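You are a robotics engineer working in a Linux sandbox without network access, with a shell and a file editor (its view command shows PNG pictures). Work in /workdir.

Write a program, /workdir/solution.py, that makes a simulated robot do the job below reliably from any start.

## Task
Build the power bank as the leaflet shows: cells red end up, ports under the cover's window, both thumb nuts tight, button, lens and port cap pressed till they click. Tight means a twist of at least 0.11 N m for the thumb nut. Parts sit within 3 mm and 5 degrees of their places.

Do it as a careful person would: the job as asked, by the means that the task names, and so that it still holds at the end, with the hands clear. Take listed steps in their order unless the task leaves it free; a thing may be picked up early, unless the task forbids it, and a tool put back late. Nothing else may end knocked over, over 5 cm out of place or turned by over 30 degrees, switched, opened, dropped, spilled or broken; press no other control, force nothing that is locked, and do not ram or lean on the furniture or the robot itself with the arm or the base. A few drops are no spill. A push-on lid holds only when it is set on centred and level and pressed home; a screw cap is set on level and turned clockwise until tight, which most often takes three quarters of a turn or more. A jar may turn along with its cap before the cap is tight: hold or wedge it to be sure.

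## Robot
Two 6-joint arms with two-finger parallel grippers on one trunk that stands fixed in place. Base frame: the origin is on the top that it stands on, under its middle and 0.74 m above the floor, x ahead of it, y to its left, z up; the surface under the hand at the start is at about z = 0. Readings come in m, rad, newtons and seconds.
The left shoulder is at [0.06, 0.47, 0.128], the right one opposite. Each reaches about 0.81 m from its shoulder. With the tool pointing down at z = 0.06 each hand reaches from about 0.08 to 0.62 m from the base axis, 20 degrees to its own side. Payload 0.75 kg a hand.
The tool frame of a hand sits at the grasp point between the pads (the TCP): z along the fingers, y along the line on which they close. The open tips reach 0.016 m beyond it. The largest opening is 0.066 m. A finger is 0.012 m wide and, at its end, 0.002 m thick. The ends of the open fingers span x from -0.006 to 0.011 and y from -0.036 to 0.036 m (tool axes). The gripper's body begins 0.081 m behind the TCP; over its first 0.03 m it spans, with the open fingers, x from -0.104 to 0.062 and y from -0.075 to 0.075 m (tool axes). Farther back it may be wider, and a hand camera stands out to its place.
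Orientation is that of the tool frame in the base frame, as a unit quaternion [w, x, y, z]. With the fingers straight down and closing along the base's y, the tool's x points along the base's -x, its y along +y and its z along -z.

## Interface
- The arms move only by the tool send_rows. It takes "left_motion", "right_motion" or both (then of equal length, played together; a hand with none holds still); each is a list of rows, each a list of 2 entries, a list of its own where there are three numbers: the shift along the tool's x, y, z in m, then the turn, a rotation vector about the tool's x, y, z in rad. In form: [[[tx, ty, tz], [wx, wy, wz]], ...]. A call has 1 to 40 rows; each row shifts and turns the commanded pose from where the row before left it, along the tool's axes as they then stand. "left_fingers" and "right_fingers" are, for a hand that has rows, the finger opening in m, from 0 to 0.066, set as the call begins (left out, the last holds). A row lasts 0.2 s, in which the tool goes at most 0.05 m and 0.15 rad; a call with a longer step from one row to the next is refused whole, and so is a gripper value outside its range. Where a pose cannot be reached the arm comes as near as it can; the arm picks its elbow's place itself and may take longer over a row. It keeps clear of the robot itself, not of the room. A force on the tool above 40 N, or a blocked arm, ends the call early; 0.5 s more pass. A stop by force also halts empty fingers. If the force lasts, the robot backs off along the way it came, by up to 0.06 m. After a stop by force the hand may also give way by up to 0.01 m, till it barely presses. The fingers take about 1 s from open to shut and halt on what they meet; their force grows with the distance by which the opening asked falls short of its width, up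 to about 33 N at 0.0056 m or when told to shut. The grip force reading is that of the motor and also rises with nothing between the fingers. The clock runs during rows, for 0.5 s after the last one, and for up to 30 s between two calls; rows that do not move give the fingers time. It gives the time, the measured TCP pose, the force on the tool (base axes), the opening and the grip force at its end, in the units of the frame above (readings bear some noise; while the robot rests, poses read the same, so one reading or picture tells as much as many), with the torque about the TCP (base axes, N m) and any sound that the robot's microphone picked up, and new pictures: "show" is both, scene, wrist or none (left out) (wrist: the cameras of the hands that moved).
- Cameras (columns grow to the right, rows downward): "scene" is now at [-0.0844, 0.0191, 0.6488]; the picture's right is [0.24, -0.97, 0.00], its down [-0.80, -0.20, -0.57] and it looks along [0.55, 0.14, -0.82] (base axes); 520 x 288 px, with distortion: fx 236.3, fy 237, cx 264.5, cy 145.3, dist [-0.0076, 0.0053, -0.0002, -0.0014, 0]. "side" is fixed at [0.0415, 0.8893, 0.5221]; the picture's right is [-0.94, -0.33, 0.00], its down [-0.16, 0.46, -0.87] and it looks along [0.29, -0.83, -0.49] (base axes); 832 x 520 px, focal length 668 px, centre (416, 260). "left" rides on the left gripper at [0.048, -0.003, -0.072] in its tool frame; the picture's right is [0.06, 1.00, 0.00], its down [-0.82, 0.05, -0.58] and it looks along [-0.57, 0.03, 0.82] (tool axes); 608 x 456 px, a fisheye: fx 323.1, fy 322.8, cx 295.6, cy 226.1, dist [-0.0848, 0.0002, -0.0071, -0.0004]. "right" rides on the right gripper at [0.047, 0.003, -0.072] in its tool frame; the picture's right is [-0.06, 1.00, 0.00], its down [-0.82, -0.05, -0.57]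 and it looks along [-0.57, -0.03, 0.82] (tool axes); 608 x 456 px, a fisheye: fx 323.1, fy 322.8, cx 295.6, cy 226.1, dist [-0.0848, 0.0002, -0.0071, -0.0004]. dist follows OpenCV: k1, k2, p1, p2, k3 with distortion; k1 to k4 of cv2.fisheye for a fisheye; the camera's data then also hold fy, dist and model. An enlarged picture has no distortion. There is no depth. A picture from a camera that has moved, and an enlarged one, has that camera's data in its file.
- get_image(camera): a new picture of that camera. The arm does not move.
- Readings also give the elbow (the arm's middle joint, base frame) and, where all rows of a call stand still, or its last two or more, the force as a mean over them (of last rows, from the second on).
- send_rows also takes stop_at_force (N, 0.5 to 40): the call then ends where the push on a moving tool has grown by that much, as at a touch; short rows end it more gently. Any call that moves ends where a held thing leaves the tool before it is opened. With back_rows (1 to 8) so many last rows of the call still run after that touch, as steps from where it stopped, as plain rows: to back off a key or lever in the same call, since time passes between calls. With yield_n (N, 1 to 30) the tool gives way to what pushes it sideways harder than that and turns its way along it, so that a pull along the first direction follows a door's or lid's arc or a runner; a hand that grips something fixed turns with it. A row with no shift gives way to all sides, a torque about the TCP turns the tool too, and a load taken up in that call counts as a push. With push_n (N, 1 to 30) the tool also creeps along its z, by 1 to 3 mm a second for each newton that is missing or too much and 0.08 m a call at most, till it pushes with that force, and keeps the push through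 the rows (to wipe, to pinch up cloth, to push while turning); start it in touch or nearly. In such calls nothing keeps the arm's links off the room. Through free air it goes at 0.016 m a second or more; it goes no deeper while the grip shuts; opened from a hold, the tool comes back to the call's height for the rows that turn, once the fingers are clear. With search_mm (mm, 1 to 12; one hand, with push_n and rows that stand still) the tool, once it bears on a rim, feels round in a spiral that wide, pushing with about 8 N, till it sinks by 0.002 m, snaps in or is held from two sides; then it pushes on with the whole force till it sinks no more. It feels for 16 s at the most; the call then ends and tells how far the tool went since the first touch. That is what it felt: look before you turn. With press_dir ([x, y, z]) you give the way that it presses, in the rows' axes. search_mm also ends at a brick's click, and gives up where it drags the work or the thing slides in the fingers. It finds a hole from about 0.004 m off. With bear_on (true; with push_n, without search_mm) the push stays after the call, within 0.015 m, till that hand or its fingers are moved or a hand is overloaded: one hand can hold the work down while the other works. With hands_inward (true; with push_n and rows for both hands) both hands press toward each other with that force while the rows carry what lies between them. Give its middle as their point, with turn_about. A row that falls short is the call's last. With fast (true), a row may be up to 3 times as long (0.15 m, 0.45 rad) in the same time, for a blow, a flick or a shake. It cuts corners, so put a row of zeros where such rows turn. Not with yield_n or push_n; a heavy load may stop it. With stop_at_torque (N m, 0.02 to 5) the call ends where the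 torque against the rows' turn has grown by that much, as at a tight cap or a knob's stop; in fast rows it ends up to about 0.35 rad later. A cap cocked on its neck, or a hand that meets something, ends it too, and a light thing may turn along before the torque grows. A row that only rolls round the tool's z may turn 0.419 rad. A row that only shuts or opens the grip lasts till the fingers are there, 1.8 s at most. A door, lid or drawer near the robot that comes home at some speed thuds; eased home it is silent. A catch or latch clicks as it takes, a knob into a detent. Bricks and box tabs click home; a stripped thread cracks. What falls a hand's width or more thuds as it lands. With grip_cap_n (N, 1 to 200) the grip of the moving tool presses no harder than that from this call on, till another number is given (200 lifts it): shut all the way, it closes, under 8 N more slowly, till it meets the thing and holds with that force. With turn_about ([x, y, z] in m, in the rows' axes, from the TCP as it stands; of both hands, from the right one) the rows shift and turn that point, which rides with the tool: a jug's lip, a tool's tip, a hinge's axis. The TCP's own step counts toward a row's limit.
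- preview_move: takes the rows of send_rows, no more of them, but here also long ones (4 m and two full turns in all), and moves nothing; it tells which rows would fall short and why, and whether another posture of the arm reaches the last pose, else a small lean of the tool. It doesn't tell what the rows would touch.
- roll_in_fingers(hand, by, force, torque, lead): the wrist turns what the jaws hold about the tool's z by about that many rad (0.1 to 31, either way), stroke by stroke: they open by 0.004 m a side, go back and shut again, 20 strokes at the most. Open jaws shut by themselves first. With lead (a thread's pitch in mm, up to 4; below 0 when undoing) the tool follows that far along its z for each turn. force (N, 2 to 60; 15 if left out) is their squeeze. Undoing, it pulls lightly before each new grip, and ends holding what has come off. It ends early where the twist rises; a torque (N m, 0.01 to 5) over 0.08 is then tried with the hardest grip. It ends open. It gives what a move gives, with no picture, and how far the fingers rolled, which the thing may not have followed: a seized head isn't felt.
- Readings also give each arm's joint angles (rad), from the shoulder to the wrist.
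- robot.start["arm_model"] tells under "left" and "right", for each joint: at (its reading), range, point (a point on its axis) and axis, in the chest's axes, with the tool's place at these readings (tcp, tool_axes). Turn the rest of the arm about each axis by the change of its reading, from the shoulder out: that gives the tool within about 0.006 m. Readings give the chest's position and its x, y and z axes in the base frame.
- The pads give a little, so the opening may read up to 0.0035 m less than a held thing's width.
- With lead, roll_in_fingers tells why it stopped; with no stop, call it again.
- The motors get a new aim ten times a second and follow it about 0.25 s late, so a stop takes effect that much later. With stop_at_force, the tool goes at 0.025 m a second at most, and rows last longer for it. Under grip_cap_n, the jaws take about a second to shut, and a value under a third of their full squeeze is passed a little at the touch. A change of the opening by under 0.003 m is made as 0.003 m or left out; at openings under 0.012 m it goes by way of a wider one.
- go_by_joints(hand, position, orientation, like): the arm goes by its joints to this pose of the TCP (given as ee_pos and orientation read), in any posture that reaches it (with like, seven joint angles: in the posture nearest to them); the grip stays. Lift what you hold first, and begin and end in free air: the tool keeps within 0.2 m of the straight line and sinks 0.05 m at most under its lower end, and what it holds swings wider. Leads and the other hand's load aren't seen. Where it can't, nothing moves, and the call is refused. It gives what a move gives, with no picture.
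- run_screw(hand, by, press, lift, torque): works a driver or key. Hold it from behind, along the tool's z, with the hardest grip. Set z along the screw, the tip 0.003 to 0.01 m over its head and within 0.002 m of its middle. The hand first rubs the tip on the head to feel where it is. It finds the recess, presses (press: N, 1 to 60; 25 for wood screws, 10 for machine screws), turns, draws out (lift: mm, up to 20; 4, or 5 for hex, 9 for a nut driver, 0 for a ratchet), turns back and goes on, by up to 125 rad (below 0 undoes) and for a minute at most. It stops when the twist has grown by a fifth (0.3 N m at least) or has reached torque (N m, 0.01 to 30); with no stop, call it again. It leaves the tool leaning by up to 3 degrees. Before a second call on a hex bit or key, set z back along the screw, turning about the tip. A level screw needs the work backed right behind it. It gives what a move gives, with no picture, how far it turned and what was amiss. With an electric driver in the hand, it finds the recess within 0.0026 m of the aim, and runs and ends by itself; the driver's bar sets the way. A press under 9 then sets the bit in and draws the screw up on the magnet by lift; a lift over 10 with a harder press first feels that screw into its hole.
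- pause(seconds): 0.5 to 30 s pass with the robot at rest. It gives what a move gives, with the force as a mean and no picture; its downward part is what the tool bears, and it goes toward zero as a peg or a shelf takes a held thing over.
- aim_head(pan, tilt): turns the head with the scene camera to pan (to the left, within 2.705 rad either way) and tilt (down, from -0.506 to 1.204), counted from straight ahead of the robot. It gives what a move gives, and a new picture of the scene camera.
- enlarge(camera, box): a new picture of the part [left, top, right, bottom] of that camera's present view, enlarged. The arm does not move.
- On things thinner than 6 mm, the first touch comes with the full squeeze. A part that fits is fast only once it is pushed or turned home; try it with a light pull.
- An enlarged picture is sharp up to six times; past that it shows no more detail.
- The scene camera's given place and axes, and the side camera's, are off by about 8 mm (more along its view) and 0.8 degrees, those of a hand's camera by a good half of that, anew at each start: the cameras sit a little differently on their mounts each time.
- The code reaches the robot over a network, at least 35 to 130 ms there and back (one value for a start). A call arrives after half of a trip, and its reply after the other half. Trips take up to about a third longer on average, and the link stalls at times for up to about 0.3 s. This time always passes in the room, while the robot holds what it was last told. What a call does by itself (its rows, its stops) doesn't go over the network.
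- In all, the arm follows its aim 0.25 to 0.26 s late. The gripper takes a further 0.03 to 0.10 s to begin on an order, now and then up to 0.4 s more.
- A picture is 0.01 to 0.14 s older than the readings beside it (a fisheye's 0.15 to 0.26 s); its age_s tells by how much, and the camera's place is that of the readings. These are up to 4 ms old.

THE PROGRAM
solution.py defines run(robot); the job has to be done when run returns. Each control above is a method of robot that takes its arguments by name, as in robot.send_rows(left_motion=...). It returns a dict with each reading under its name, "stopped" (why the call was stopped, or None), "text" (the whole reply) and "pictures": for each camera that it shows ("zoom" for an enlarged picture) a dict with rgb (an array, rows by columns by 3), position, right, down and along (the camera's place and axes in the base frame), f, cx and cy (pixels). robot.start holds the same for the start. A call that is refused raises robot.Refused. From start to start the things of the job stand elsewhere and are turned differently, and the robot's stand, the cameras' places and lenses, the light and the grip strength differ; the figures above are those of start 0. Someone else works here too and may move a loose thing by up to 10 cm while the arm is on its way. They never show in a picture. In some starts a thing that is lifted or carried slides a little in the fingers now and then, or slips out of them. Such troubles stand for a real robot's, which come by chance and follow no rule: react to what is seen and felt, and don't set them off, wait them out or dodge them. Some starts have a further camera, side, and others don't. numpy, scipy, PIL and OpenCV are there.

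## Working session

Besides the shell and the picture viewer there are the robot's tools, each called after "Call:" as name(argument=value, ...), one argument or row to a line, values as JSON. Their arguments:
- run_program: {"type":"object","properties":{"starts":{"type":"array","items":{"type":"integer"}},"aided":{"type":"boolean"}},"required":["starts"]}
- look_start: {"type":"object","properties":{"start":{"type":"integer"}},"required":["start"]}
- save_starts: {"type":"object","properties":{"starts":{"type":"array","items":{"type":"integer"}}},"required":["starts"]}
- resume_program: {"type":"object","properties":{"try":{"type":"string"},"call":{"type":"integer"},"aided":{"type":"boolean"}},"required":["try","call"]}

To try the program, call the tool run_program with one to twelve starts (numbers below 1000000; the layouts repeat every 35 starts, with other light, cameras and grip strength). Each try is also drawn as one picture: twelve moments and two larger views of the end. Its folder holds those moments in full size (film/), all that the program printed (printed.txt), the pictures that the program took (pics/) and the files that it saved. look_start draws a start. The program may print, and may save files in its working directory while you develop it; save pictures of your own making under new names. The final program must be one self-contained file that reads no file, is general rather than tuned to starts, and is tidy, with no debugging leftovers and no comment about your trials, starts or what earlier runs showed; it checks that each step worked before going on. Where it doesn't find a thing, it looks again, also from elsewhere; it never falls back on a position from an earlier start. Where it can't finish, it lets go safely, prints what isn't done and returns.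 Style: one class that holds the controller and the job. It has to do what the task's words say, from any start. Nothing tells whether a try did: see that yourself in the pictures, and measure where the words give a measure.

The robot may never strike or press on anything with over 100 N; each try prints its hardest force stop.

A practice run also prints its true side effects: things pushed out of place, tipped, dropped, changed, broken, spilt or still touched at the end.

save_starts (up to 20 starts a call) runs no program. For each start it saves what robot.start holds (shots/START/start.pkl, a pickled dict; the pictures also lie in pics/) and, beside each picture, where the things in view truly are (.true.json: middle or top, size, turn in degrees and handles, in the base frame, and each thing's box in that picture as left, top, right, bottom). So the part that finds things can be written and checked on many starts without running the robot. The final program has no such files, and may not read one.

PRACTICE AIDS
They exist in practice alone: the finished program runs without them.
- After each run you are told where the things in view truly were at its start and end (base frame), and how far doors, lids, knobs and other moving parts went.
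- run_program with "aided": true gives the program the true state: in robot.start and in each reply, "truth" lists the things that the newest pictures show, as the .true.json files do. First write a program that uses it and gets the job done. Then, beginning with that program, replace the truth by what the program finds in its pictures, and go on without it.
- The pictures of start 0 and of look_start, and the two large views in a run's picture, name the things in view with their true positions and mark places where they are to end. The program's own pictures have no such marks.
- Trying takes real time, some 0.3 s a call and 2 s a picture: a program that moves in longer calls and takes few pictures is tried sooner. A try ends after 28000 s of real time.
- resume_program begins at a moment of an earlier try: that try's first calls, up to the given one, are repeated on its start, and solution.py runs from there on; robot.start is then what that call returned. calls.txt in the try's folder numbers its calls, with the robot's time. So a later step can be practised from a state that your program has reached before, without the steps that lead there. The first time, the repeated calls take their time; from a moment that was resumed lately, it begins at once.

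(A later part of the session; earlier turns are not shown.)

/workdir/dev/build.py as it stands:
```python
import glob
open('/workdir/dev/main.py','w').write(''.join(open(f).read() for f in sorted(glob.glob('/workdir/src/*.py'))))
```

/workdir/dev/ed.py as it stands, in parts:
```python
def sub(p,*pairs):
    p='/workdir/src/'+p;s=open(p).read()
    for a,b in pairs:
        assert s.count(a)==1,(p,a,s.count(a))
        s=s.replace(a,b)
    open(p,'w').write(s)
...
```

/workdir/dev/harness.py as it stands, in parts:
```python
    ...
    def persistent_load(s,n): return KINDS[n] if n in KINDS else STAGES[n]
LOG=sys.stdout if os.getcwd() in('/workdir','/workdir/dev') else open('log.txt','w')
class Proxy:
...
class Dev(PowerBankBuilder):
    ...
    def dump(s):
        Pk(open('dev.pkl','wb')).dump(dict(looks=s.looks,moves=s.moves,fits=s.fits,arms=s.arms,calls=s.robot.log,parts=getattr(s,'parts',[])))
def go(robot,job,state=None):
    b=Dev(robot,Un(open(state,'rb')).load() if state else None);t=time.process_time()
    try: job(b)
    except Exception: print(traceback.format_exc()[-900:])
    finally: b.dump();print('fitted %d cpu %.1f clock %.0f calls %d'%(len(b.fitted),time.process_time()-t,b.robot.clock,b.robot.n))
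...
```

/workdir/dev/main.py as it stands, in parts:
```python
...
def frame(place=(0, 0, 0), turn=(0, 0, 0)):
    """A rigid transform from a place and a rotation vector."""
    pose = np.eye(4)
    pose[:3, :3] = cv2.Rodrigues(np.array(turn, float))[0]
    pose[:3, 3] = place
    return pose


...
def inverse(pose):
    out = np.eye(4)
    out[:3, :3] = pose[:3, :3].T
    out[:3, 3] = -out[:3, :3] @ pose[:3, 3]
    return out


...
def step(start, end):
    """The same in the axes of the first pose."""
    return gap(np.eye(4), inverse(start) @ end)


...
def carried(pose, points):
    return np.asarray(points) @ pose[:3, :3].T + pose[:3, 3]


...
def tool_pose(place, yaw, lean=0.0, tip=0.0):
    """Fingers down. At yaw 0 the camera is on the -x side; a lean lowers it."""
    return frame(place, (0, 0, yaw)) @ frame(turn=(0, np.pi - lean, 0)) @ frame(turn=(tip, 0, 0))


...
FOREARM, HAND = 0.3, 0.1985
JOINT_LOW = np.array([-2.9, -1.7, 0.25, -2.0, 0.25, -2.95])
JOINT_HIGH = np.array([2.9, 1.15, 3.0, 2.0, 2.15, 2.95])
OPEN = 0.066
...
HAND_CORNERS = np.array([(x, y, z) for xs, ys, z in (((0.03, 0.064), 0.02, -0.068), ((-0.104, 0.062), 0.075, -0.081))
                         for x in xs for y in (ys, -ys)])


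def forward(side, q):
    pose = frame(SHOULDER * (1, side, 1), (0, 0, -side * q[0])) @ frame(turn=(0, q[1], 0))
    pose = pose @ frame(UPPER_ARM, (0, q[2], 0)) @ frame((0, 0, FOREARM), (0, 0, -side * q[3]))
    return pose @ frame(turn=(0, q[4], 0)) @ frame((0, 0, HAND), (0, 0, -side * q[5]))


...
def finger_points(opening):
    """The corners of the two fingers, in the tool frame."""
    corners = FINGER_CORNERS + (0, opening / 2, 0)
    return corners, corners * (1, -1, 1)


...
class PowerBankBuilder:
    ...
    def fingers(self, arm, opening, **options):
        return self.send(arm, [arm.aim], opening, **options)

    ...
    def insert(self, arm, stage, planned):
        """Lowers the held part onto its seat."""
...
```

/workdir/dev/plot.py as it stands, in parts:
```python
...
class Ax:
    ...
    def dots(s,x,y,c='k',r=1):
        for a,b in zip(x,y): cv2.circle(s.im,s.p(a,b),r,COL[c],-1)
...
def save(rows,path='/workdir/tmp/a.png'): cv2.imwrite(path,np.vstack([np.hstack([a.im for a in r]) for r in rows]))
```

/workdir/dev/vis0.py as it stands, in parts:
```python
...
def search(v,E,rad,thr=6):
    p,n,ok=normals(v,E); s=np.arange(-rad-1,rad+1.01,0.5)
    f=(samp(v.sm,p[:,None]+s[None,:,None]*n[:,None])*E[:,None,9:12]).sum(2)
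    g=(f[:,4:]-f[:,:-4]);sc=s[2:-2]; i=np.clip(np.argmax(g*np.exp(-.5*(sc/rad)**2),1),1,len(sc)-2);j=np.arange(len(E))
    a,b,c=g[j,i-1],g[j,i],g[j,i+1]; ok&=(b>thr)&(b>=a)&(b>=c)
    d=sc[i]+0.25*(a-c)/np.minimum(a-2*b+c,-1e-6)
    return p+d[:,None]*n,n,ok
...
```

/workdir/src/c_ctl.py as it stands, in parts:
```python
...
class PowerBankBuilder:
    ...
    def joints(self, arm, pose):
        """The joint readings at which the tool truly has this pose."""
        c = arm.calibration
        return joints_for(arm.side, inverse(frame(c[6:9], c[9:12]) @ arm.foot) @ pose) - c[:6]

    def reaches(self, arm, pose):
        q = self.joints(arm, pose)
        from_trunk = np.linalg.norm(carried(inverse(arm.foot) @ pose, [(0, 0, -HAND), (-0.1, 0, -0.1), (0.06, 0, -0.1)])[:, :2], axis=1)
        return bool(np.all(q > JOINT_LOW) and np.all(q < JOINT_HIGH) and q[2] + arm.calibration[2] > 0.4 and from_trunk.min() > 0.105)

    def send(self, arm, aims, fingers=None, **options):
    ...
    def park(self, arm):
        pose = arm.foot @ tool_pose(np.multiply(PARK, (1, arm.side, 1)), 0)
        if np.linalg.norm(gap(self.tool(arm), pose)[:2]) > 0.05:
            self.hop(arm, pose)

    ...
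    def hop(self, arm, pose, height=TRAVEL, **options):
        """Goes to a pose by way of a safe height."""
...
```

Call:
run_program(
  starts=[49],
)

```text
start 49: the program ran to its end; ended at 1833 s after 1129 calls; force stops 0; side effects: none; picture: runs/041_start49/film.png
truly, at the start (base frame, m): cell cage middle [0.437, 0.278, 0.028], turned -37.0 degrees; cell middle [0.248, 0.44, 0.041], turned -90.0 degrees; cell middle [0.248, 0.39, 0.041], turned -90.0 degrees; cell middle [0.248, 0.34, 0.041], turned -90.0 degrees; cell middle [0.248, 0.29, 0.041], turned -90.0 degrees; cell middle [0.279, 0.429, 0.041], turned 105.0 degrees; cell middle [0.3, 0.39, 0.041], turned -90.0 degrees; cell middle [0.3, 0.34, 0.041], turned -90.0 degrees; cell middle [0.339, 0.292, 0.041], turned 95.0 degrees; contact plate middle [0.251, 0.01, 0.022], turned -90.0 degrees; spacer middle [0.254, -0.117, 0.014], turned 166.0 degrees; spacer middle [0.293, -0.165, 0.006], turned 103.0 degrees; charger board middle [0.331, 0.01, 0.026], turned -90.0 degrees; orange case middle [0.413, 0.405, 0.054], turned -90.0 degrees; top cover middle [0.418, 0.01, 0.026], turned -90.0 degrees; thumb nut middle [0.213, -0.086, 0.015], turned -157.0 degrees
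truly, at the end (base frame, m): cell cage middle [0.307, 0.169, 0.036], turned 90.0 degrees; cell middle [0.297, 0.138, 0.048], turned -123.0 degrees; cell middle [0.318, 0.18, 0.048], turned -171.0 degrees; cell middle [0.296, 0.201, 0.048], turned -91.0 degrees; cell middle [0.318, 0.201, 0.048], turned -129.0 degrees; cell middle [0.297, 0.159, 0.048], turned 80.0 degrees; cell middle [0.318, 0.159, 0.048], turned -158.0 degrees; cell middle [0.318, 0.138, 0.048], turned 173.0 degrees; cell middle [0.297, 0.18, 0.048], turned 95.0 degrees; contact plate middle [0.308, 0.17, 0.083], turned -90.0 degrees; spacer middle [0.308, 0.222, 0.091], turned -28.0 degrees; spacer middle [0.308, 0.118, 0.091], turned 48.0 degrees; charger board middle [0.307, 0.17, 0.103], turned -90.0 degrees; orange case middle [0.307, 0.169, 0.062], turned -90.0 degrees; top cover middle [0.308, 0.17, 0.113], turned -90.0 degrees; thumb nut middle [0.308, 0.221, 0.119], turned 73.0 degrees
The power bank is built.
```

```bash
cd /workdir && cp solution.py dev/fallback_041.py && cat > dev/t40.py <<'E'
import pickle,sys,collections
sys.path.insert(0,'/workdir/dev')
from main import *
d=pickle.load(open('runs/040_start0/prev.pkl','rb'))
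print(len(d),d[0])
c=collections.Counter(t[:160] for q,t in d)
for k,v in c.most_common(12): print(v,repr(k))
E
python3 dev/t40.py
```

```text
700 (array([ 0.67953303, -0.60798174,  2.73820618,  0.03560119,  1.04020803,
        0.80328131]), "left hand would fall short: row 4 (row 4: the arm would meet the robot's body; short by 0.04 m and 0.035 rad; no clear posture reaches the last pose from here)")
388 'every row is in reach'
3 "left hand would fall short: row 3, 4 (row 3: the arm would meet the robot's body; short by 0.004 m and 0.052 rad; no clear posture reaches the last pose from he"
2 "left hand would fall short: row 4 (row 4: the arm would meet the robot's body; short by 0.015 m and 0.227 rad; no clear posture reaches the last pose from here)"
2 "left hand would fall short: row 4 (row 4: the arm would meet the robot's body; short by 0.023 m and 0.14 rad; no clear posture reaches the last pose from here)"
2 "left hand would fall short: row 3, 4 (row 3: the arm would meet the robot's body; short by 0.009 m and 0.052 rad; no clear posture reaches the last pose from he"
2 "left hand would fall short: row 3, 4 (row 3: the arm would meet the robot's body; short by 0.025 m and 0.262 rad; no clear posture reaches the last pose from he"
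2 "left hand would fall short: row 3, 4 (row 3: the arm would meet the robot's body; short by 0.024 m and 0.227 rad; no clear posture reaches the last pose from he"
2 "left hand would fall short: row 3, 4 (row 3: the arm would meet the robot's body; short by 0.004 m and 0.017 rad; no clear posture reaches the last pose from he"
2 "left hand would fall short: row 3, 4 (row 3: the arm would meet the robot's body; short by 0.007 m and 0.105 rad; no clear posture reaches the last pose from he"
2 "left hand would fall short: row 3, 4 (row 3: the arm would meet the robot's body; short by 0.03 m and 0.279 rad; no clear posture reaches the last pose from her"
2 "left hand would fall short: row 4 (row 4: the arm would meet the robot's body; short by 0.013 m and 0.087 rad; no clear posture reaches the last pose from here;"
2 "left hand would fall short: row 4 (row 4: the arm would meet the robot's body; short by 0.054 m and 0.105 rad; no clear posture reaches the last pose from here)"
```

View /workdir/runs/041_start49/film.png

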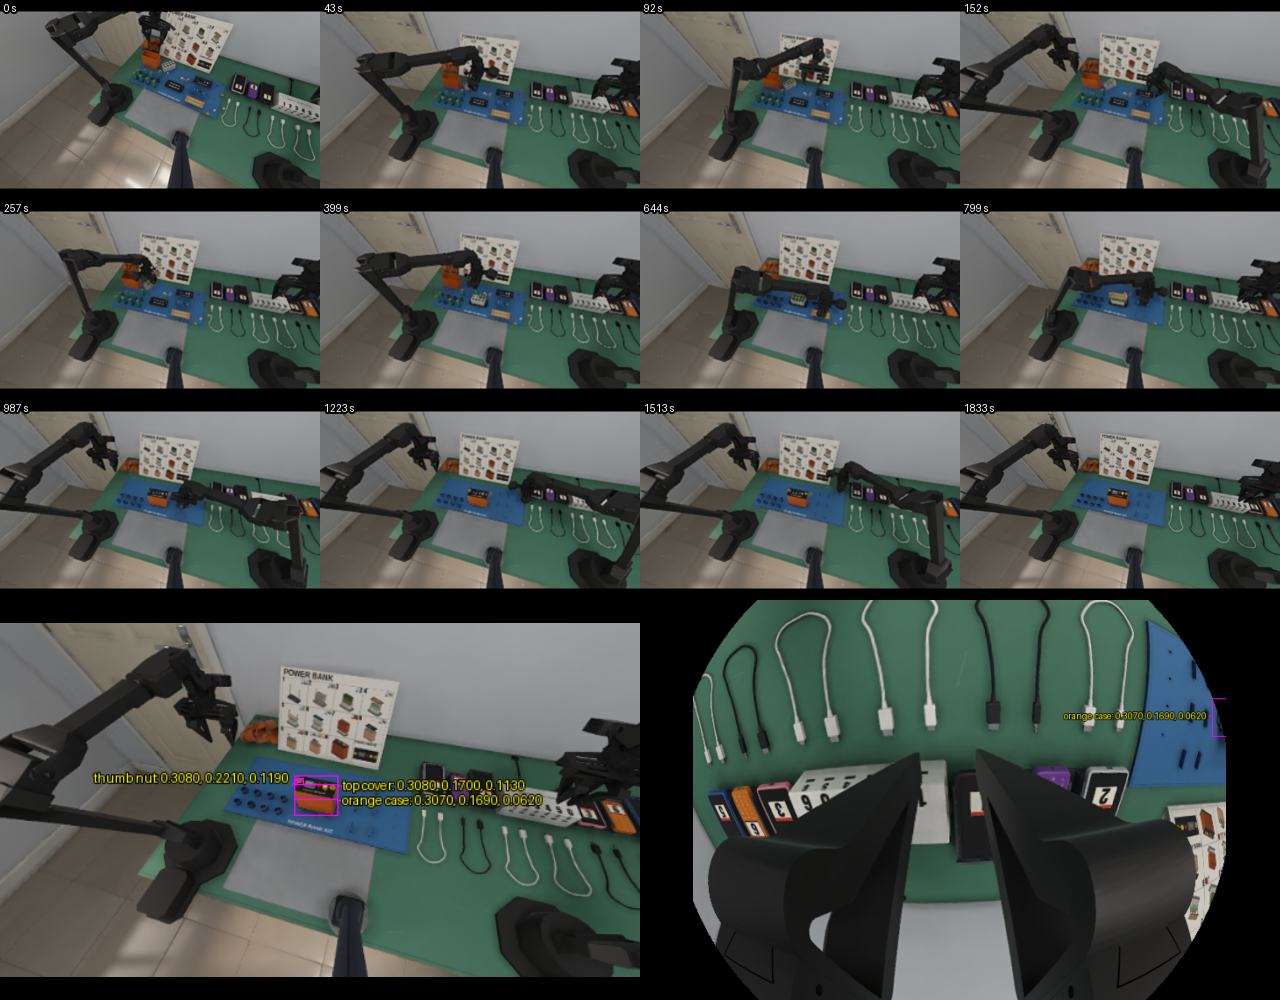

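```bash
cd /workdir && cat > dev/t40.py <<'E'
import pickle,sys,collections,re
sys.path.insert(0,'/workdir/dev')
from main import *
np.set_printoptions(precision=3,suppress=True,linewidth=200)
d=pickle.load(open('runs/040_start0/prev.pkl','rb'))
Q=np.array([q for q,t in d]);print(Q.min(0),Q.max(0))
bad=np.array(['meet the robot' in t and bool(re.search(r'row [0-9, ]*4 \(',t)) for q,t in d]);ok=np.array([t.startswith('every') for q,t in d])
print(bad.sum(),ok.sum(),[t[:200] for q,t in d if not t.startswith('every') and not('meet the robot' in t and re.search(r'row [0-9, ]*4 \(',t))][:8])
P=np.array([forward(1,q) for q in Q])
foot=np.array([.06,.47])
def rad(pts): return np.array([np.linalg.norm(carried(p,pts)[:,:2]-foot,axis=1) for p in P])
pts={'tcp':[(0,0,0)],'wrist':[(0,0,-HAND)],'mid':[(0,0,-.1)],'cam':[(.06,0,-.07)],'back':[(-.1,0,-.09)],'hc':HAND_CORNERS,'f':np.vstack(finger_points(OPEN))}
for k,v in pts.items():
    r=rad(v).min(1)
    th=max(np.arange(0,.3,.002),key=lambda t:((r<t)&bad).sum()+((r>=t)&ok).sum())
    print(k,'best thr',th,'bad passed',((r>=th)&bad).sum(),'ok refused',((r<th)&ok).sum(),'max bad',r[bad].max(),'min ok',r[ok].min())
pickle.dump((Q,P,bad,ok),open('tmp/sc.pkl','wb'))
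print('z range',P[:,2,3].min(),P[:,2,3].max())
E
python3 dev/t40.py; cat dev/plot.py | head -30
```

```text
[-2.546 -1.349  1.858 -1.892  0.28  -2.937] [2.583 0.484 3.    1.904 1.791 2.946]
312 388 []
tcp best thr 0.158 bad passed 55 ok refused 19 max bad 0.24790558189693987 min ok 0.1332944155864279
wrist best thr 0.184 bad passed 64 ok refused 76 max bad 0.28717156577605113 min ok 0.08330990688946015
mid best thr 0.17400000000000002 bad passed 22 ok refused 37 max bad 0.21187273173291782 min ok 0.12962258677010915
cam best thr 0.166 bad passed 66 ok refused 62 max bad 0.24520657517110764 min ok 0.0719069047608645
back best thr 0.18 bad passed 102 ok refused 68 max bad 0.26334896729848073 min ok 0.0657787034537839
hc best thr 0.088 bad passed 42 ok refused 46 max bad 0.14433688337107833 min ok 0.036076861384231294
f best thr 0.108 bad passed 29 ok refused 15 max bad 0.1854362614800677 min ok 0.07779797455649724
z range 0.010007683244799587 0.08970504738958218
import cv2,numpy as np
COL=dict(r=(0,0,220),b=(220,0,0),g=(0,160,0),k=(0,0,0),m=(200,0,200),c=(200,200,0),y=(0,170,220))
class Ax:
    def __init__(s,xl,yl,title='',w=440,h=150,ystep=None):
        s.xl,s.yl,s.w,s.h=xl,yl,w,h;s.im=np.full((h,w,3),255,np.uint8)
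        if ystep:
            for y in np.arange(np.ceil(yl[0]/ystep)*ystep,yl[1]+1e-9,ystep):
                cv2.line(s.im,s.p(xl[0],y),s.p(xl[1],y),(150,)*3 if abs(y)<1e-9 else (225,)*3);cv2.putText(s.im,'%g'%round(y,4),(0,s.p(0,y)[1]),0,.3,(90,)*3)
        cv2.rectangle(s.im,(0,0),(w-1,h-1),(0,0,0));cv2.putText(s.im,title+'  x %g..%g'%tuple(xl),(30,12),0,.4,(0,0,0))
    def p(s,x,y): return int((x-s.xl[0])/(s.xl[1]-s.xl[0])*s.w),int(np.clip((s.yl[1]-y)/(s.yl[1]-s.yl[0]),0,1)*(s.h-1))
    def dots(s,x,y,c='k',r=1):
        for a,b in zip(x,y): cv2.circle(s.im,s.p(a,b),r,COL[c],-1)
    def line(s,x,y,c='k'): cv2.polylines(s.im,[np.array([s.p(a,b) for a,b in zip(x,y)],np.int32)],False,COL[c])
def save(rows,path='/workdir/tmp/a.png'): cv2.imwrite(path,np.vstack([np.hstack([a.im for a in r]) for r in rows]))
```

```bash
cd /workdir && cat > dev/t41.py <<'E'
import pickle,sys
sys.path.insert(0,'/workdir/dev')
from main import *
from plot import *
np.set_printoptions(precision=3,suppress=True,linewidth=200)
Q,P,bad,ok=pickle.load(open('tmp/sc.pkl','rb'))
foot=np.array([.06,.47])
def rz(pts):
    X=np.array([carried(p,pts) for p in P]);return np.linalg.norm(X[...,:2]-foot,axis=2),X[...,2]
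sets={'f':np.vstack(finger_points(OPEN)),'hc':HAND_CORNERS,'axis':np.array([(0,0,-z) for z in np.linspace(0,.2,6)]),'f0':np.vstack(finger_points(0.03))}
rows=[]
for k in ('f','hc'):
    r,z=rz(sets[k]);a=Ax((0,.25),(-.02,.25),k,w=600,h=600,ystep=.02)
    a.dots(r[ok].ravel(),z[ok].ravel(),'g');rows.append(a)
save([rows])
R={k:rz(v) for k,v in sets.items()}
f1=R['f'][0].min(1);f2=R['hc'][0].min(1);mid=rz([(0,0,-.1)])[0][:,0];tcp=rz([(0,0,0)])[0][:,0]
best=[]
for a in np.arange(.08,.15,.004):
  for b in np.arange(.03,.13,.004):
    for c in np.arange(.12,.22,.004):
        p=(f1>a)&(f2>b)&(mid>c);best.append((3*(p&bad).sum()+(~p&ok).sum(),(p&bad).sum(),(~p&ok).sum(),a,b,c))
for x in sorted(best)[:5]: print(np.array(x))
E
python3 dev/t41.py
```

```text
[55.     6.    37.     0.108  0.03   0.172]
[55.     6.    37.     0.108  0.034  0.172]
[55.     6.    37.     0.108  0.038  0.172]
[55.     6.    37.     0.108  0.042  0.172]
[55.     6.    37.     0.108  0.046  0.172]
```

View /workdir/tmp/a.png

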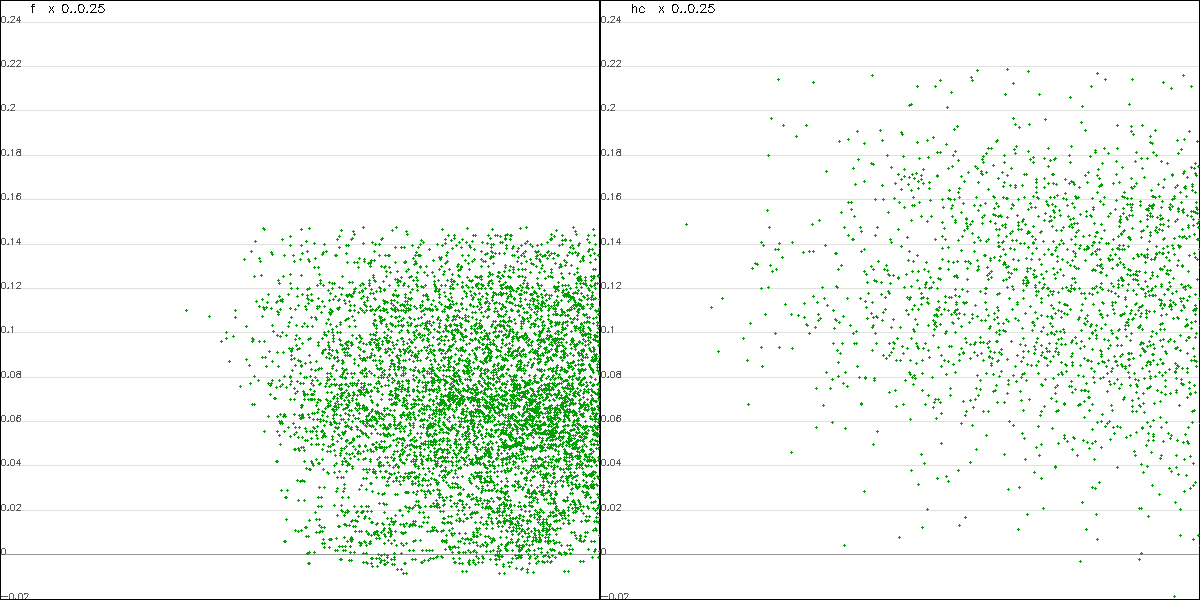

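```bash
cd /workdir && cat > dev/t41.py <<'E'
import pickle,sys
sys.path.insert(0,'/workdir/dev')
from main import *
from plot import *
from scipy.optimize import minimize,differential_evolution
np.set_printoptions(precision=3,suppress=True,linewidth=200)
Q,P,bad,ok=pickle.load(open('tmp/sc.pkl','rb'))
foot=np.array([.06,.47])
def X(pts): return np.einsum('nij,kj->nki',P[:,:3,:3],np.array(pts,float))+P[:,None,:3,3]
def rz(pts):
    x=X(pts);return np.linalg.norm(x[...,:2]-foot,axis=2),x[...,2]
ax=[]
for s in (0,.05,.1):
    r,z=rz([(0,0,-s)]);a=Ax((.05,.3),(0,.2),'axis %g'%s,w=420,h=420,ystep=.02);a.dots(r[ok,0],z[ok,0],'g',2);a.dots(r[bad,0],z[bad,0],'r',2);ax.append(a)
r,z=rz([(0,0,0),(0,0,-.1)]);a=Ax((.05,.3),(.05,.3),'tcp vs mid',w=420,h=420,ystep=.02);a.dots(r[ok,0],r[ok,1],'g',2);a.dots(r[bad,0],r[bad,1],'r',2)
x=X([(0,0,0)])[:,0,:2]-foot;b=Ax((-.1,.3),(-.2,.2),'xy',w=420,h=420,ystep=.05);b.dots(x[ok,0],x[ok,1],'g',2);b.dots(x[bad,0],x[bad,1],'r',2)
rad=x/np.linalg.norm(x,axis=1,keepdims=True);cy=np.abs((P[:,:2,1]*rad).sum(1));r5=rz([(0,0,-.05)])[0][:,0]
c=Ax((.05,.3),(0,1),'r50 vs closing dir',w=420,h=420,ystep=.2);c.dots(r5[ok],cy[ok],'g',2);c.dots(r5[bad],cy[bad],'r',2)
save([ax,[a,b,c]])
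E
python3 dev/t41.py
```

```text
(no output)
```

View /workdir/tmp/a.png

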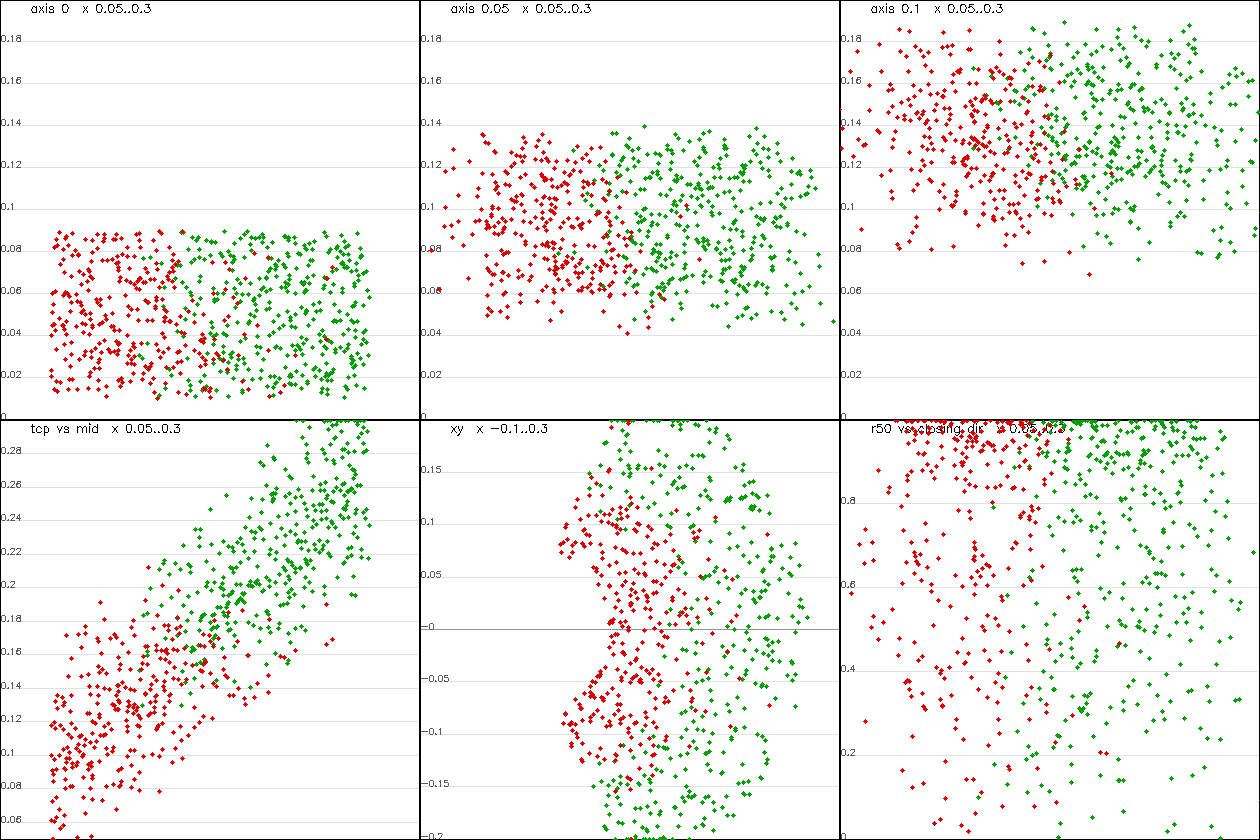

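```bash
cd /workdir && cat > dev/t41.py <<'E'
import pickle,sys
sys.path.insert(0,'/workdir/dev')
from main import *
from scipy.optimize import minimize,differential_evolution
np.set_printoptions(precision=3,suppress=True,linewidth=200)
Q,P,bad,ok=pickle.load(open('tmp/sc.pkl','rb'))
def X(pts): return np.einsum('nij,kj->nki',P[:,:3,:3],np.array(pts,float))+P[:,None,:3,3]
def margin(p,mode):
    c=np.array([.06+p[0],.47,p[1]])
    if mode==1: pts=[(p[2],0,-p[3]),(p[5],0,-p[6])];R=np.array([p[4],p[7]])
    if mode==2: pts=[(p[2],p[8],-p[3]),(p[2],-p[8],-p[3]),(p[5],0,-p[6])];R=np.array([p[4],p[4],p[7]])
    return (np.linalg.norm(X(pts)-c,axis=2)-R).min(1)
y=np.where(ok,1,-1)
for mode in (1,2):
    f=lambda p: np.logaddexp(0,-y*margin(p,mode)/.003).sum()
    r=differential_evolution(f,[(-.06,.03),(-.15,.15),(-.03,.03),(-.02,.1),(.1,.3),(-.05,.05),(.05,.25),(.1,.3),(0,.06)],seed=1,maxiter=250,tol=1e-4)
    m=margin(r.x,mode);print(mode,r.fun,r.x,'wrong',(m*y<0).sum(),'max bad',np.sort(m[bad])[-5:],'min ok',np.sort(m[ok])[:5])
E
time python3 dev/t41.py
```

```text
1 80.05467266369448 [-0.002  0.037 -0.009  0.027  0.166 -0.011  0.102  0.191  0.042] wrong 31 max bad [0.008 0.008 0.008 0.011 0.011] min ok [-0.021 -0.017 -0.011 -0.011 -0.008]
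2 51.63358118489557 [ 0.003  0.033 -0.006  0.018  0.142 -0.013  0.119  0.19   0.031] wrong 24 max bad [0.007 0.009 0.009 0.009 0.016] min ok [-0.009 -0.006 -0.003 -0.003 -0.003]
real	0m13.775s
user	0m14.247s
sys	0m0.044s
```

```bash
cd /workdir && grep -n -E "PLAN|MISHAP|survey|identify|== " runs/039_start52/log.txt | cut -c1-330 | tail -22; cat dev/t20.py
```

```text
166:361 PLAN left cell fit 4.4 alpha 24 [248.27 289.78   8.  ] [297.57 159.61  27.91] tilts 24 24
188:== 7: call 389 clock 563 cpu 24
190:389 PLAN left cell fit 4.5 alpha 16 [300.07 289.96   8.  ] [297.78 180.54  27.95] tilts 16 16
222:== 8: call 424 clock 612 cpu 25
225:424 PLAN left cell shift 3.2 alpha 50 [203.8  494.3    8.89] [370. 310.   8.] tilts 40 50
243:437 MISHAP the hand does not get over it
244:489 identify cell [183.5  522.5    8.89] ['cell t90 y-147 z11 0.77 100', 'cell t89 y33 z11 0.54 14', 'cell t3 y76 z31 0.13 -153']
245:489 survey case 447 405 54 y156 t0; cover 418 10 23 y0 t0; plate 251 10 22 y0 t0; board 331 10 21 y-0 t0; cell 186 522 9 y-147 t90; port cap 376 153 16 y106 t0; button 423 -76 14 y-175 t0; lens 431 108 14 y-134 t0; thumb nut 292 -127 14 y13 t0; thumb nut 401 -130 14 y-25 t0; spacer 246 -119 14 y0 t180; spacer 198 -133 6 y61 
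248:489 PLAN left cell shift 3.2 alpha 50 [203.76 494.52   8.89] [370. 310.   8.] tilts 40 50
266:502 MISHAP the hand does not get over it
267:597 identify cell [185.   521.     8.89] ['cell t89 y-147 z11 0.82 116', 'cell t89 y33 z11 0.61 40', 'cell t3 y81 z32 0.13 -147']
268:597 survey case 447 405 54 y156 t0; cover 418 10 22 y-0 t0; plate 251 10 22 y0 t0; board 331 10 21 y-0 t0; cell 186 522 9 y-147 t90; port cap 376 153 16 y106 t0; button 423 -76 14 y-175 t0; lens 431 108 14 y-134 t0; thumb nut 401 -130 14 y-25 t0; thumb nut 292 -127 14 y13 t0; spacer 246 -119 14 y0 t180; spacer 198 -133 6 y61
271:597 PLAN left cell shift 3.2 alpha 50 [203.68 494.57   8.89] [370. 310.   8.] tilts 40 50
289:610 MISHAP the hand does not get over it
290:705 identify cell [185.   521.     8.89] ['cell t90 y-147 z11 0.81 114', 'cell t89 y33 z11 0.59 32', 'cell t3 y165 z33 0.15 -136']
291:705 survey case 447 405 54 y156 t0; cover 418 10 22 y-0 t0; plate 251 10 22 y-0 t0; board 331 10 21 y-0 t0; cell 186 522 9 y-147 t90; port cap 376 153 16 y106 t0; button 423 -76 14 y-175 t0; lens 431 108 14 y-134 t0; thumb nut 401 -130 14 y-25 t0; thumb nut 292 -127 14 y13 t0; spacer 246 -119 14 y0 t180; spacer 198 -133 6 y6
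294:705 PLAN left cell shift 3.3 alpha 50 [203.6  494.57   8.89] [370. 310.   8.] tilts 40 50
312:718 MISHAP the hand does not get over it
313:814 identify cell [185.   521.     8.89] ['cell t89 y-147 z11 0.82 118', 'cell t89 y33 z11 0.61 42', 'cell t3 y80 z31 0.12 -158']
314:814 survey case 447 405 54 y156 t0; cover 418 10 22 y-0 t0; plate 251 10 22 y-0 t0; board 331 10 21 y-0 t0; cell 186 522 11 y-147 t90; port cap 376 153 16 y106 t0; button 423 -76 14 y-175 t0; lens 431 108 14 y-134 t0; thumb nut 401 -130 14 y-25 t0; thumb nut 292 -127 14 y13 t0; spacer 246 -119 14 y0 t180; spacer 198 -133 6 y
317:814 PLAN left cell shift 2.8 alpha 50 [203.63 494.4   11.49] [370. 310.   8.] tilts 40 50
335:827 MISHAP the hand does not get over it
from off import *
# planner on true layouts
r=Run('023_start0');b=r.b;b.arms=r.arms;b.left,b.right=b.arms;b.base=frame(BASE);b.note=lambda *w:None
N={'cell cage':CAGE,'cell':CELL,'contact plate':PLATE,'spacer':SPACER,'charger board':BOARD,'orange case':CASE,'top cover':COVER,'thumb nut':NUT}
for s in map(int,sys.argv[1:]):
    th=json.load(open(f'/workdir/shots/{s}/pics/000_scene.true.json'))['things'];o=[x for x in th if x['name']=='contact plate'][0]['centre'][1]-.01
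    for a in b.arms: a.foot=frame((0,-o,0));a.calibration=np.zeros(18)
    b.parts=[];b.fitted=[]
    for t in th:
        k=N[t['name']];c=np.array(t['centre'])-(0,o,0);tilt=t.get('tilt',0) or 0;tilt=0 if tilt<10 else tilt
        yaw=t['yaw']+90 if not k.round else (90 if c[0]<.21 and c[1]<0 and c[1]>-.135 else 0)
        z=.02 if k in(PLATE,BOARD,COVER) else floor_under(c)
        b.parts.append(SimpleNamespace(kind=k,sure=True,pose=shifted(resting(k,yaw,tilt),*c[:2],z)))
    out=[];t0=time.time()
    for st in STAGES[:16]:
        for i in range(7):
            try: p=b.plan(st)
            except Mishap: out.append('!!!'+st.kind.name);p=None;break
            if p.stage is None or p.rating<.001: out.append('%s:%s%s %.1f a%.0f t%.0f/%.0f'%(p.arm.name[0],p.part.kind.name[:6],'' if p.stage else '>(%.0f,%.0f)'%tuple(1000*p.end[:2,3]),1000*p.rating,180-tilt_of(p.grip.pose)/DEG,180-tilt_of(p.start@p.grip.pose)/DEG,180-tilt_of(p.end@p.grip.pose)/DEG))
            if p.stage: p.part.pose=shifted(p.end,z=-st.drop);b.parts=[q for q in b.parts if q is not p.part];b.fitted.append(p.part);break
            p.part.pose=p.end if tilt_of(p.end)>.5 or tilt_of(p.end)<.01 else shifted(resting(p.part.kind,0),*middle_of(p.part.kind,p.end)[:2],floor_under(p.end[:3,3]))
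        if p is None: break
    print(s,'o%.2f %.0fs'%(o,time.time()-t0),' | '.join(out),flush=True)
```

```bash
cd /workdir && cat > dev/t42.py <<'E'
import json,glob,numpy as np
for s in range(35):
    seen={}
    for f in glob.glob(f'shots/{s}/pics/*.true.json'):
        for t in json.load(open(f))['things']:
            seen[(t['name'],tuple(np.round(t['centre'],3)))]=t
    o=[t for t in seen.values() if t['name']=='contact plate'][0]['centre'][1]-.01
    out=[]
    for t in seen.values():
        c=np.array(t['centre']);r=min(np.hypot(c[0]-.06,abs(c[1])-.47),9)
        if r<.185 or (t.get('tilt') or 0)>10: out.append('%s(%.0f,%.0f,%.0f) r%.0f y%.0f t%.0f'%(t['name'][:6],*1000*c,1000*r,t['yaw'],t.get('tilt') or 0))
    print(s,'o%.2f'%o,len(seen),' | '.join(out))
E
python3 dev/t42.py
```

```text
0 o0.00 16 thumb (241,-150,9) r368 y-64 t42
1 o0.00 16 cell(229,468,41) r169 y-143 t0
2 o0.00 16 
3 o0.05 16 
4 o0.00 16 
5 o0.00 16 cell(215,432,41) r160 y95 t0
6 o0.00 16 cell(239,469,41) r179 y-2 t0
7 o0.00 16 spacer(240,-150,6) r367 y0 t90
8 o0.05 16 
9 o-0.05 16 spacer(316,-197,6) r374 y180 t90
10 o0.05 16 cell(210,522,41) r159 y124 t0 | thumb (224,-103,9) r402 y-2 t90
11 o0.00 16 cell(222,460,41) r162 y5 t0
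12 o-0.05 16 cell(222,400,41) r176 y-124 t0 | spacer(201,-134,6) r364 y88 t90 | thumb (334,-202,9) r383 y179 t90
13 o0.05 16 cell(252,573,9) r218 y0 t90 | spacer(201,-9,6) r482 y90 t90
14 o0.00 16 
15 o0.00 16 cell(234,466,41) r174 y139 t0
16 o-0.05 16 
17 o0.00 16 cell(186,521,9) r136 y33 t90
18 o-0.05 16 cell(224,405,41) r176 y-30 t0 | thumb (197,-82,9) r411 y90 t90
19 o-0.05 16 cell(231,470,9) r171 y-180 t90
20 o0.00 16 cell(262,518,9) r208 y-2 t90
21 o0.00 16 cell(213,477,41) r153 y72 t0
22 o0.00 16 thumb (331,-150,9) r419 y179 t90
23 o0.00 16 
24 o0.10 16 cell(218,534,41) r170 y138 t0 | thumb (272,-49,8) r471 y15 t23
25 o0.00 16 cell(238,467,41) r178 y-166 t0
26 o0.00 16 cell(227,518,9) r174 y179 t90
27 o0.00 16 cell(237,470,41) r177 y-93 t0
28 o0.00 16 cell(272,519,9) r218 y0 t90
29 o0.00 16 cell(237,459,41) r177 y169 t0
30 o0.00 16 cell(218,469,41) r158 y42 t0 | thumb (197,-86,9) r408 y-88 t90
31 o0.00 16 
32 o0.00 16 cell(224,521,9) r172 y0 t90 | thumb (305,-149,8) r404 y52 t23
33 o0.00 16 cell(240,468,41) r180 y-42 t0
34 o0.05 16 cell(221,576,9) r193 y179 t90 | cell(219,379,41) r183 y-40 t0 | spacer(271,-98,6) r428 y0 t90
```

```bash
cd /workdir && cat dev/ed.py && cat > tmp/e1.py <<'E'
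import sys;sys.path.insert(0,'/workdir/dev')
from ed import *
sub('a_geom',('''                         for x in xs for y in (ys, -ys)])
''','''                         for x in xs for y in (ys, -ys)])
FOOT = np.array([0.063, 0.47, 0.033])     # the robot keeps these points of a hand so far from its arm's foot:
FOOT_GUARD = ((-0.006, 0.031, -0.018), (-0.006, -0.031, -0.018), (-0.013, 0, -0.119)), (0.148, 0.148, 0.197)
'''))
sub('c_ctl',('''        q = self.joints(arm, pose)
        from_trunk = np.linalg.norm(carried(inverse(arm.foot) @ pose, [(0, 0, -HAND), (-0.1, 0, -0.1), (0.06, 0, -0.1)])[:, :2], axis=1)
        return bool(np.all(q > JOINT_LOW) and np.all(q < JOINT_HIGH) and q[2] + arm.calibration[2] > 0.4 and from_trunk.min() > 0.105)
''','''        """Whether the joints allow a pose, and the robot's care for its own body."""
        q = self.joints(arm, pose)
        if np.any(q < JOINT_LOW) or np.any(q > JOINT_HIGH) or q[2] + arm.calibration[2] < 0.4:
            return False
        read, (guards, distances) = forward(arm.side, q), FOOT_GUARD
        from_trunk = np.linalg.norm(carried(read, [(0, 0, -HAND), (-0.1, 0, -0.1), (0.06, 0, -0.1)])[:, :2], axis=1)
        from_foot = np.linalg.norm(carried(read, guards) - FOOT * (1, arm.side, 1), axis=1)
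        return bool(from_trunk.min() > 0.105 and np.all(from_foot > distances))
'''))
E
python3 tmp/e1.py && python3 dev/build.py && cd dev && timeout 550 python3 t20.py 17 19 26 32 21 10 5 30
```

```text
def sub(p,*pairs):
    p='/workdir/src/'+p;s=open(p).read()
    for a,b in pairs:
        assert s.count(a)==1,(p,a,s.count(a))
        s=s.replace(a,b)
    open(p,'w').write(s)
def cut(p,a,b,new):
    p='/workdir/src/'+p;s=open(p).read();i=s.index(a);j=s.index(b,i+1) if b else len(s);open(p,'w').write(s[:i]+new+s[j:])Traceback (most recent call last):
  File "/workdir/tmp/e1.py", line 3, in <module>
    sub('a_geom',('''                         for x in xs for y in (ys, -ys)])
    ~~~^^^^^^^^^^^^^^^^^^^^^^^^^^^^^^^^^^^^^^^^^^^^^^^^^^^^^^^^^^^^^^^^^^^^^^^
    ''','''                         for x in xs for y in (ys, -ys)])
    ^^^^^^^^^^^^^^^^^^^^^^^^^^^^^^^^^^^^^^^^^^^^^^^^^^^^^^^^^^^^^^^^
    FOOT = np.array([0.063, 0.47, 0.033])     # the robot keeps these points of a hand so far from its arm's foot:
    ^^^^^^^^^^^^^^^^^^^^^^^^^^^^^^^^^^^^^^^^^^^^^^^^^^^^^^^^^^^^^^^^^^^^^^^^^^^^^^^^^^^^^^^^^^^^^^^^^^^^^^^^^^^^^^
    FOOT_GUARD = ((-0.006, 0.031, -0.018), (-0.006, -0.031, -0.018), (-0.013, 0, -0.119)), (0.148, 0.148, 0.197)
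    ^^^^^^^^^^^^^^^^^^^^^^^^^^^^^^^^^^^^^^^^^^^^^^^^^^^^^^^^^^^^^^^^^^^^^^^^^^^^^^^^^^^^^^^^^^^^^^^^^^^^^^^^^^^^
    '''))
    ^^^^^
  File "/workdir/dev/ed.py", line 2, in sub
    p='/workdir/src/'+p;s=open(p).read()
                          ~~~~^^^
FileNotFoundError: [Errno 2] No such file or directory: '/workdir/src/a_geom'
```

```bash
cd /workdir && sed -i "s#p='/workdir/src/'+p;#p='/workdir/src/'+p.removesuffix('.py')+'.py';#" dev/ed.py && python3 tmp/e1.py && python3 dev/build.py && cd dev && timeout 550 python3 t20.py 17 19 26 32 21 10 5 30
```

```text
17 o0.00 10s !!!cell
19 o-0.05 9s !!!cell
26 o0.00 9s !!!cell
32 o0.00 8s !!!cell
21 o0.00 14s r:spacer>(270,10) 1.2 a0 t0/0 | r:spacer>(360,-70) 1.2 a0 t0/0 | r:thumb >(290,10) 5.0 a0 t0/0
10 o0.05 16s r:spacer>(360,-70) 3.1 a0 t0/0 | r:thumb >(289,11) 2.5 a58 t32/45
5 o0.00 6s r:thumb >(290,10) 4.9 a0 t0/0
30 o0.00 22s l:thumb >(364,350) 2.4 a105 t15/15 | l:thumb >(362,410) 3.3 a50 t40/36
```

```bash
cd /workdir && ls runs/040_start0 && cat runs/040_start0/solution.py 2>/dev/null | head -60
```

```text
calls.txt
dev.pkl
film
film.png
log.txt
pics
prev.pkl
printed.txt
solution.py
import sys; sys.path.insert(0,'/workdir/dev')
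from harness import *
def anchor(b,arm,aim,like):
    pose=forward(arm.side,aim)
    b.read(b.robot.go_by_joints(hand=arm.name,position=pose[:3,3].tolist(),like=np.insert(like,2,0).tolist(),orientation=np.roll(Rotation.from_matrix(pose[:3,:3]).as_quat(),1).tolist()))
    arm.aim,arm.adrift,arm.unanchored=aim,False,0
def settle(b,arm):
    a=arm.aim;amp=np.array([12,45,25,12,14,12])/1000
    b.send(arm,[a+amp*k for k in np.repeat((1,-.85,.7,-.55,.4,-.25,.1,0),2)]);return 1000*(arm.q-a)
def job(b):
    rng=np.random.default_rng(1)
    for a in b.arms: b.park(a)
    arm=b.left
    for place in ((.3,.3,.2),(.31,.17,.19)):
        T=tool_pose(place,-1.0);b.hop(arm,T);q0=b.joints(arm,T)
        for mode in (0,1):
            out=[]
            for i in range(7):
                b.follow(arm,[q0+rng.normal(0,.02,6),q0+rng.normal(0,.01,6)])
                aim=arm.q+b.lag(arm,arm.q);anchor(b,arm,aim,aim if mode else arm.q);out.append(settle(b,arm))
            print(place,mode,'mean',np.mean(out,0),'sd',np.std(out,0))
        out=[settle(b,arm) for i in range(7)];print('  none','mean',np.mean(out,0),'sd',np.std(out,0),out[-1]-out[0])
    b.hop(arm,tool_pose((.3,.47,.15),0));D=[]
    while len(D)<700:
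        ang,r=rng.uniform(-1.2,1.2),rng.uniform(.08,.27)
        T=frame((.06+r*np.cos(ang),.47+r*np.sin(ang),rng.uniform(.01,.09)),(0,0,rng.uniform(-3.2,3.2)))@frame(turn=(0,np.pi-rng.uniform(-1,1),0))
        if not b.reaches(arm,T) or not b.reaches(arm,shifted(T,z=.04)): continue
        q=b.joints(arm,T);last=forward(1,arm.aim);rows=[]
        for k in (.25,.5,.75,1):
            P=forward(1,arm.aim+k*(q-arm.aim));rows.append(step(last,P).reshape(2,3).tolist());last=P
        try: t=b.robot._r.preview_move(left_motion=rows)['text']
        except b.robot.Refused as e: t='REFUSED '+str(e)
        D.append((q,t))
    pickle.dump(D,open('prev.pkl','wb'))
    for q,t in D[:6]: print(t[:400])
def run(robot): go(robot,job)
```

```bash
cd /workdir && cat > solution.py <<'E'
import sys; sys.path.insert(0,'/workdir/dev')
from harness import *
def job(b):
    rng=np.random.default_rng(2)
    for a in b.arms: b.park(a)
    arm=b.left;out={}
    for w in (0.028,0.016):
      b.hop(arm,tool_pose((.3,.47,.15),0),fingers=w);b.fingers(arm,w);D=[]
      while len(D)<(700 if w>.02 else 300):
        ang,r=rng.uniform(-.9,.9),rng.uniform(.11,.21)
        T=frame((.06+r*np.cos(ang),.47+r*np.sin(ang),rng.choice([rng.uniform(.015,.035),rng.uniform(.035,.2)])),(0,0,rng.uniform(-3.2,3.2)))@frame(turn=(0,np.pi-rng.uniform(-.9,.9),0))
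        q=b.joints(arm,T)
        if np.any(q<JOINT_LOW) or np.any(q>JOINT_HIGH): continue
        last=forward(1,arm.aim);rows=[]
        for k in (.25,.5,.75,1):
            P=forward(1,arm.aim+k*(q-arm.aim));rows.append(step(last,P).reshape(2,3).tolist());last=P
        try: t=b.robot._r.preview_move(left_motion=rows)['text']
        except b.robot.Refused as e: t='REFUSED '+str(e)
        D.append((q,t))
      out[w]=D
    pickle.dump(out,open('prev.pkl','wb'))
def run(robot): go(robot,job)
E
```

```text
(no output)
```

Call:
run_program(
  starts=[0],
)

```text
start 0: the program ran to its end; ended at 78 s after 1010 calls; force stops 0; side effects: none; picture: runs/042_start0/film.png
truly, at the start (base frame, m): cell cage middle [0.456, 0.183, 0.028], turned -122.0 degrees; cell middle [0.264, 0.478, 0.041], turned 172.0 degrees; cell middle [0.248, 0.39, 0.041], turned -90.0 degrees; cell middle [0.248, 0.34, 0.041], turned -90.0 degrees; cell middle [0.248, 0.29, 0.041], turned -90.0 degrees; cell middle [0.3, 0.44, 0.041], turned -90.0 degrees; cell middle [0.3, 0.39, 0.041], turned -90.0 degrees; cell middle [0.3, 0.34, 0.041], turned -90.0 degrees; cell middle [0.3, 0.29, 0.041], turned -90.0 degrees; contact plate middle [0.251, 0.01, 0.022], turned -90.0 degrees; spacer middle [0.325, -0.149, 0.006], turned -97.0 degrees; spacer middle [0.215, -0.084, 0.014], turned 175.0 degrees; charger board middle [0.331, 0.01, 0.026], turned -90.0 degrees; orange case middle [0.413, 0.405, 0.054], turned -90.0 degrees; top cover middle [0.418, 0.01, 0.026], turned -90.0 degrees; thumb nut middle [0.241, -0.15, 0.009], turned -64.0 degrees
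truly, at the end (base frame, m): cell cage middle [0.456, 0.183, 0.028], turned -122.0 degrees; cell middle [0.264, 0.478, 0.041], turned 172.0 degrees; cell middle [0.248, 0.39, 0.041], turned -90.0 degrees; cell middle [0.248, 0.34, 0.041], turned -90.0 degrees; cell middle [0.248, 0.29, 0.041], turned -90.0 degrees; cell middle [0.3, 0.44, 0.041], turned -90.0 degrees; cell middle [0.3, 0.39, 0.041], turned -90.0 degrees; cell middle [0.3, 0.34, 0.041], turned -90.0 degrees; cell middle [0.3, 0.29, 0.041], turned -90.0 degrees; contact plate middle [0.251, 0.01, 0.022], turned -90.0 degrees; spacer middle [0.325, -0.149, 0.006], turned -97.0 degrees; spacer middle [0.215, -0.084, 0.014], turned 175.0 degrees; charger board middle [0.331, 0.01, 0.026], turned -90.0 degrees; orange case middle [0.413, 0.405, 0.054], turned -90.0 degrees; top cover middle [0.418, 0.01, 0.026], turned -90.0 degrees; thumb nut middle [0.241, -0.15, 0.009], turned -64.0 degrees
fitted 0 cpu 2.4 clock 58 calls 10
```

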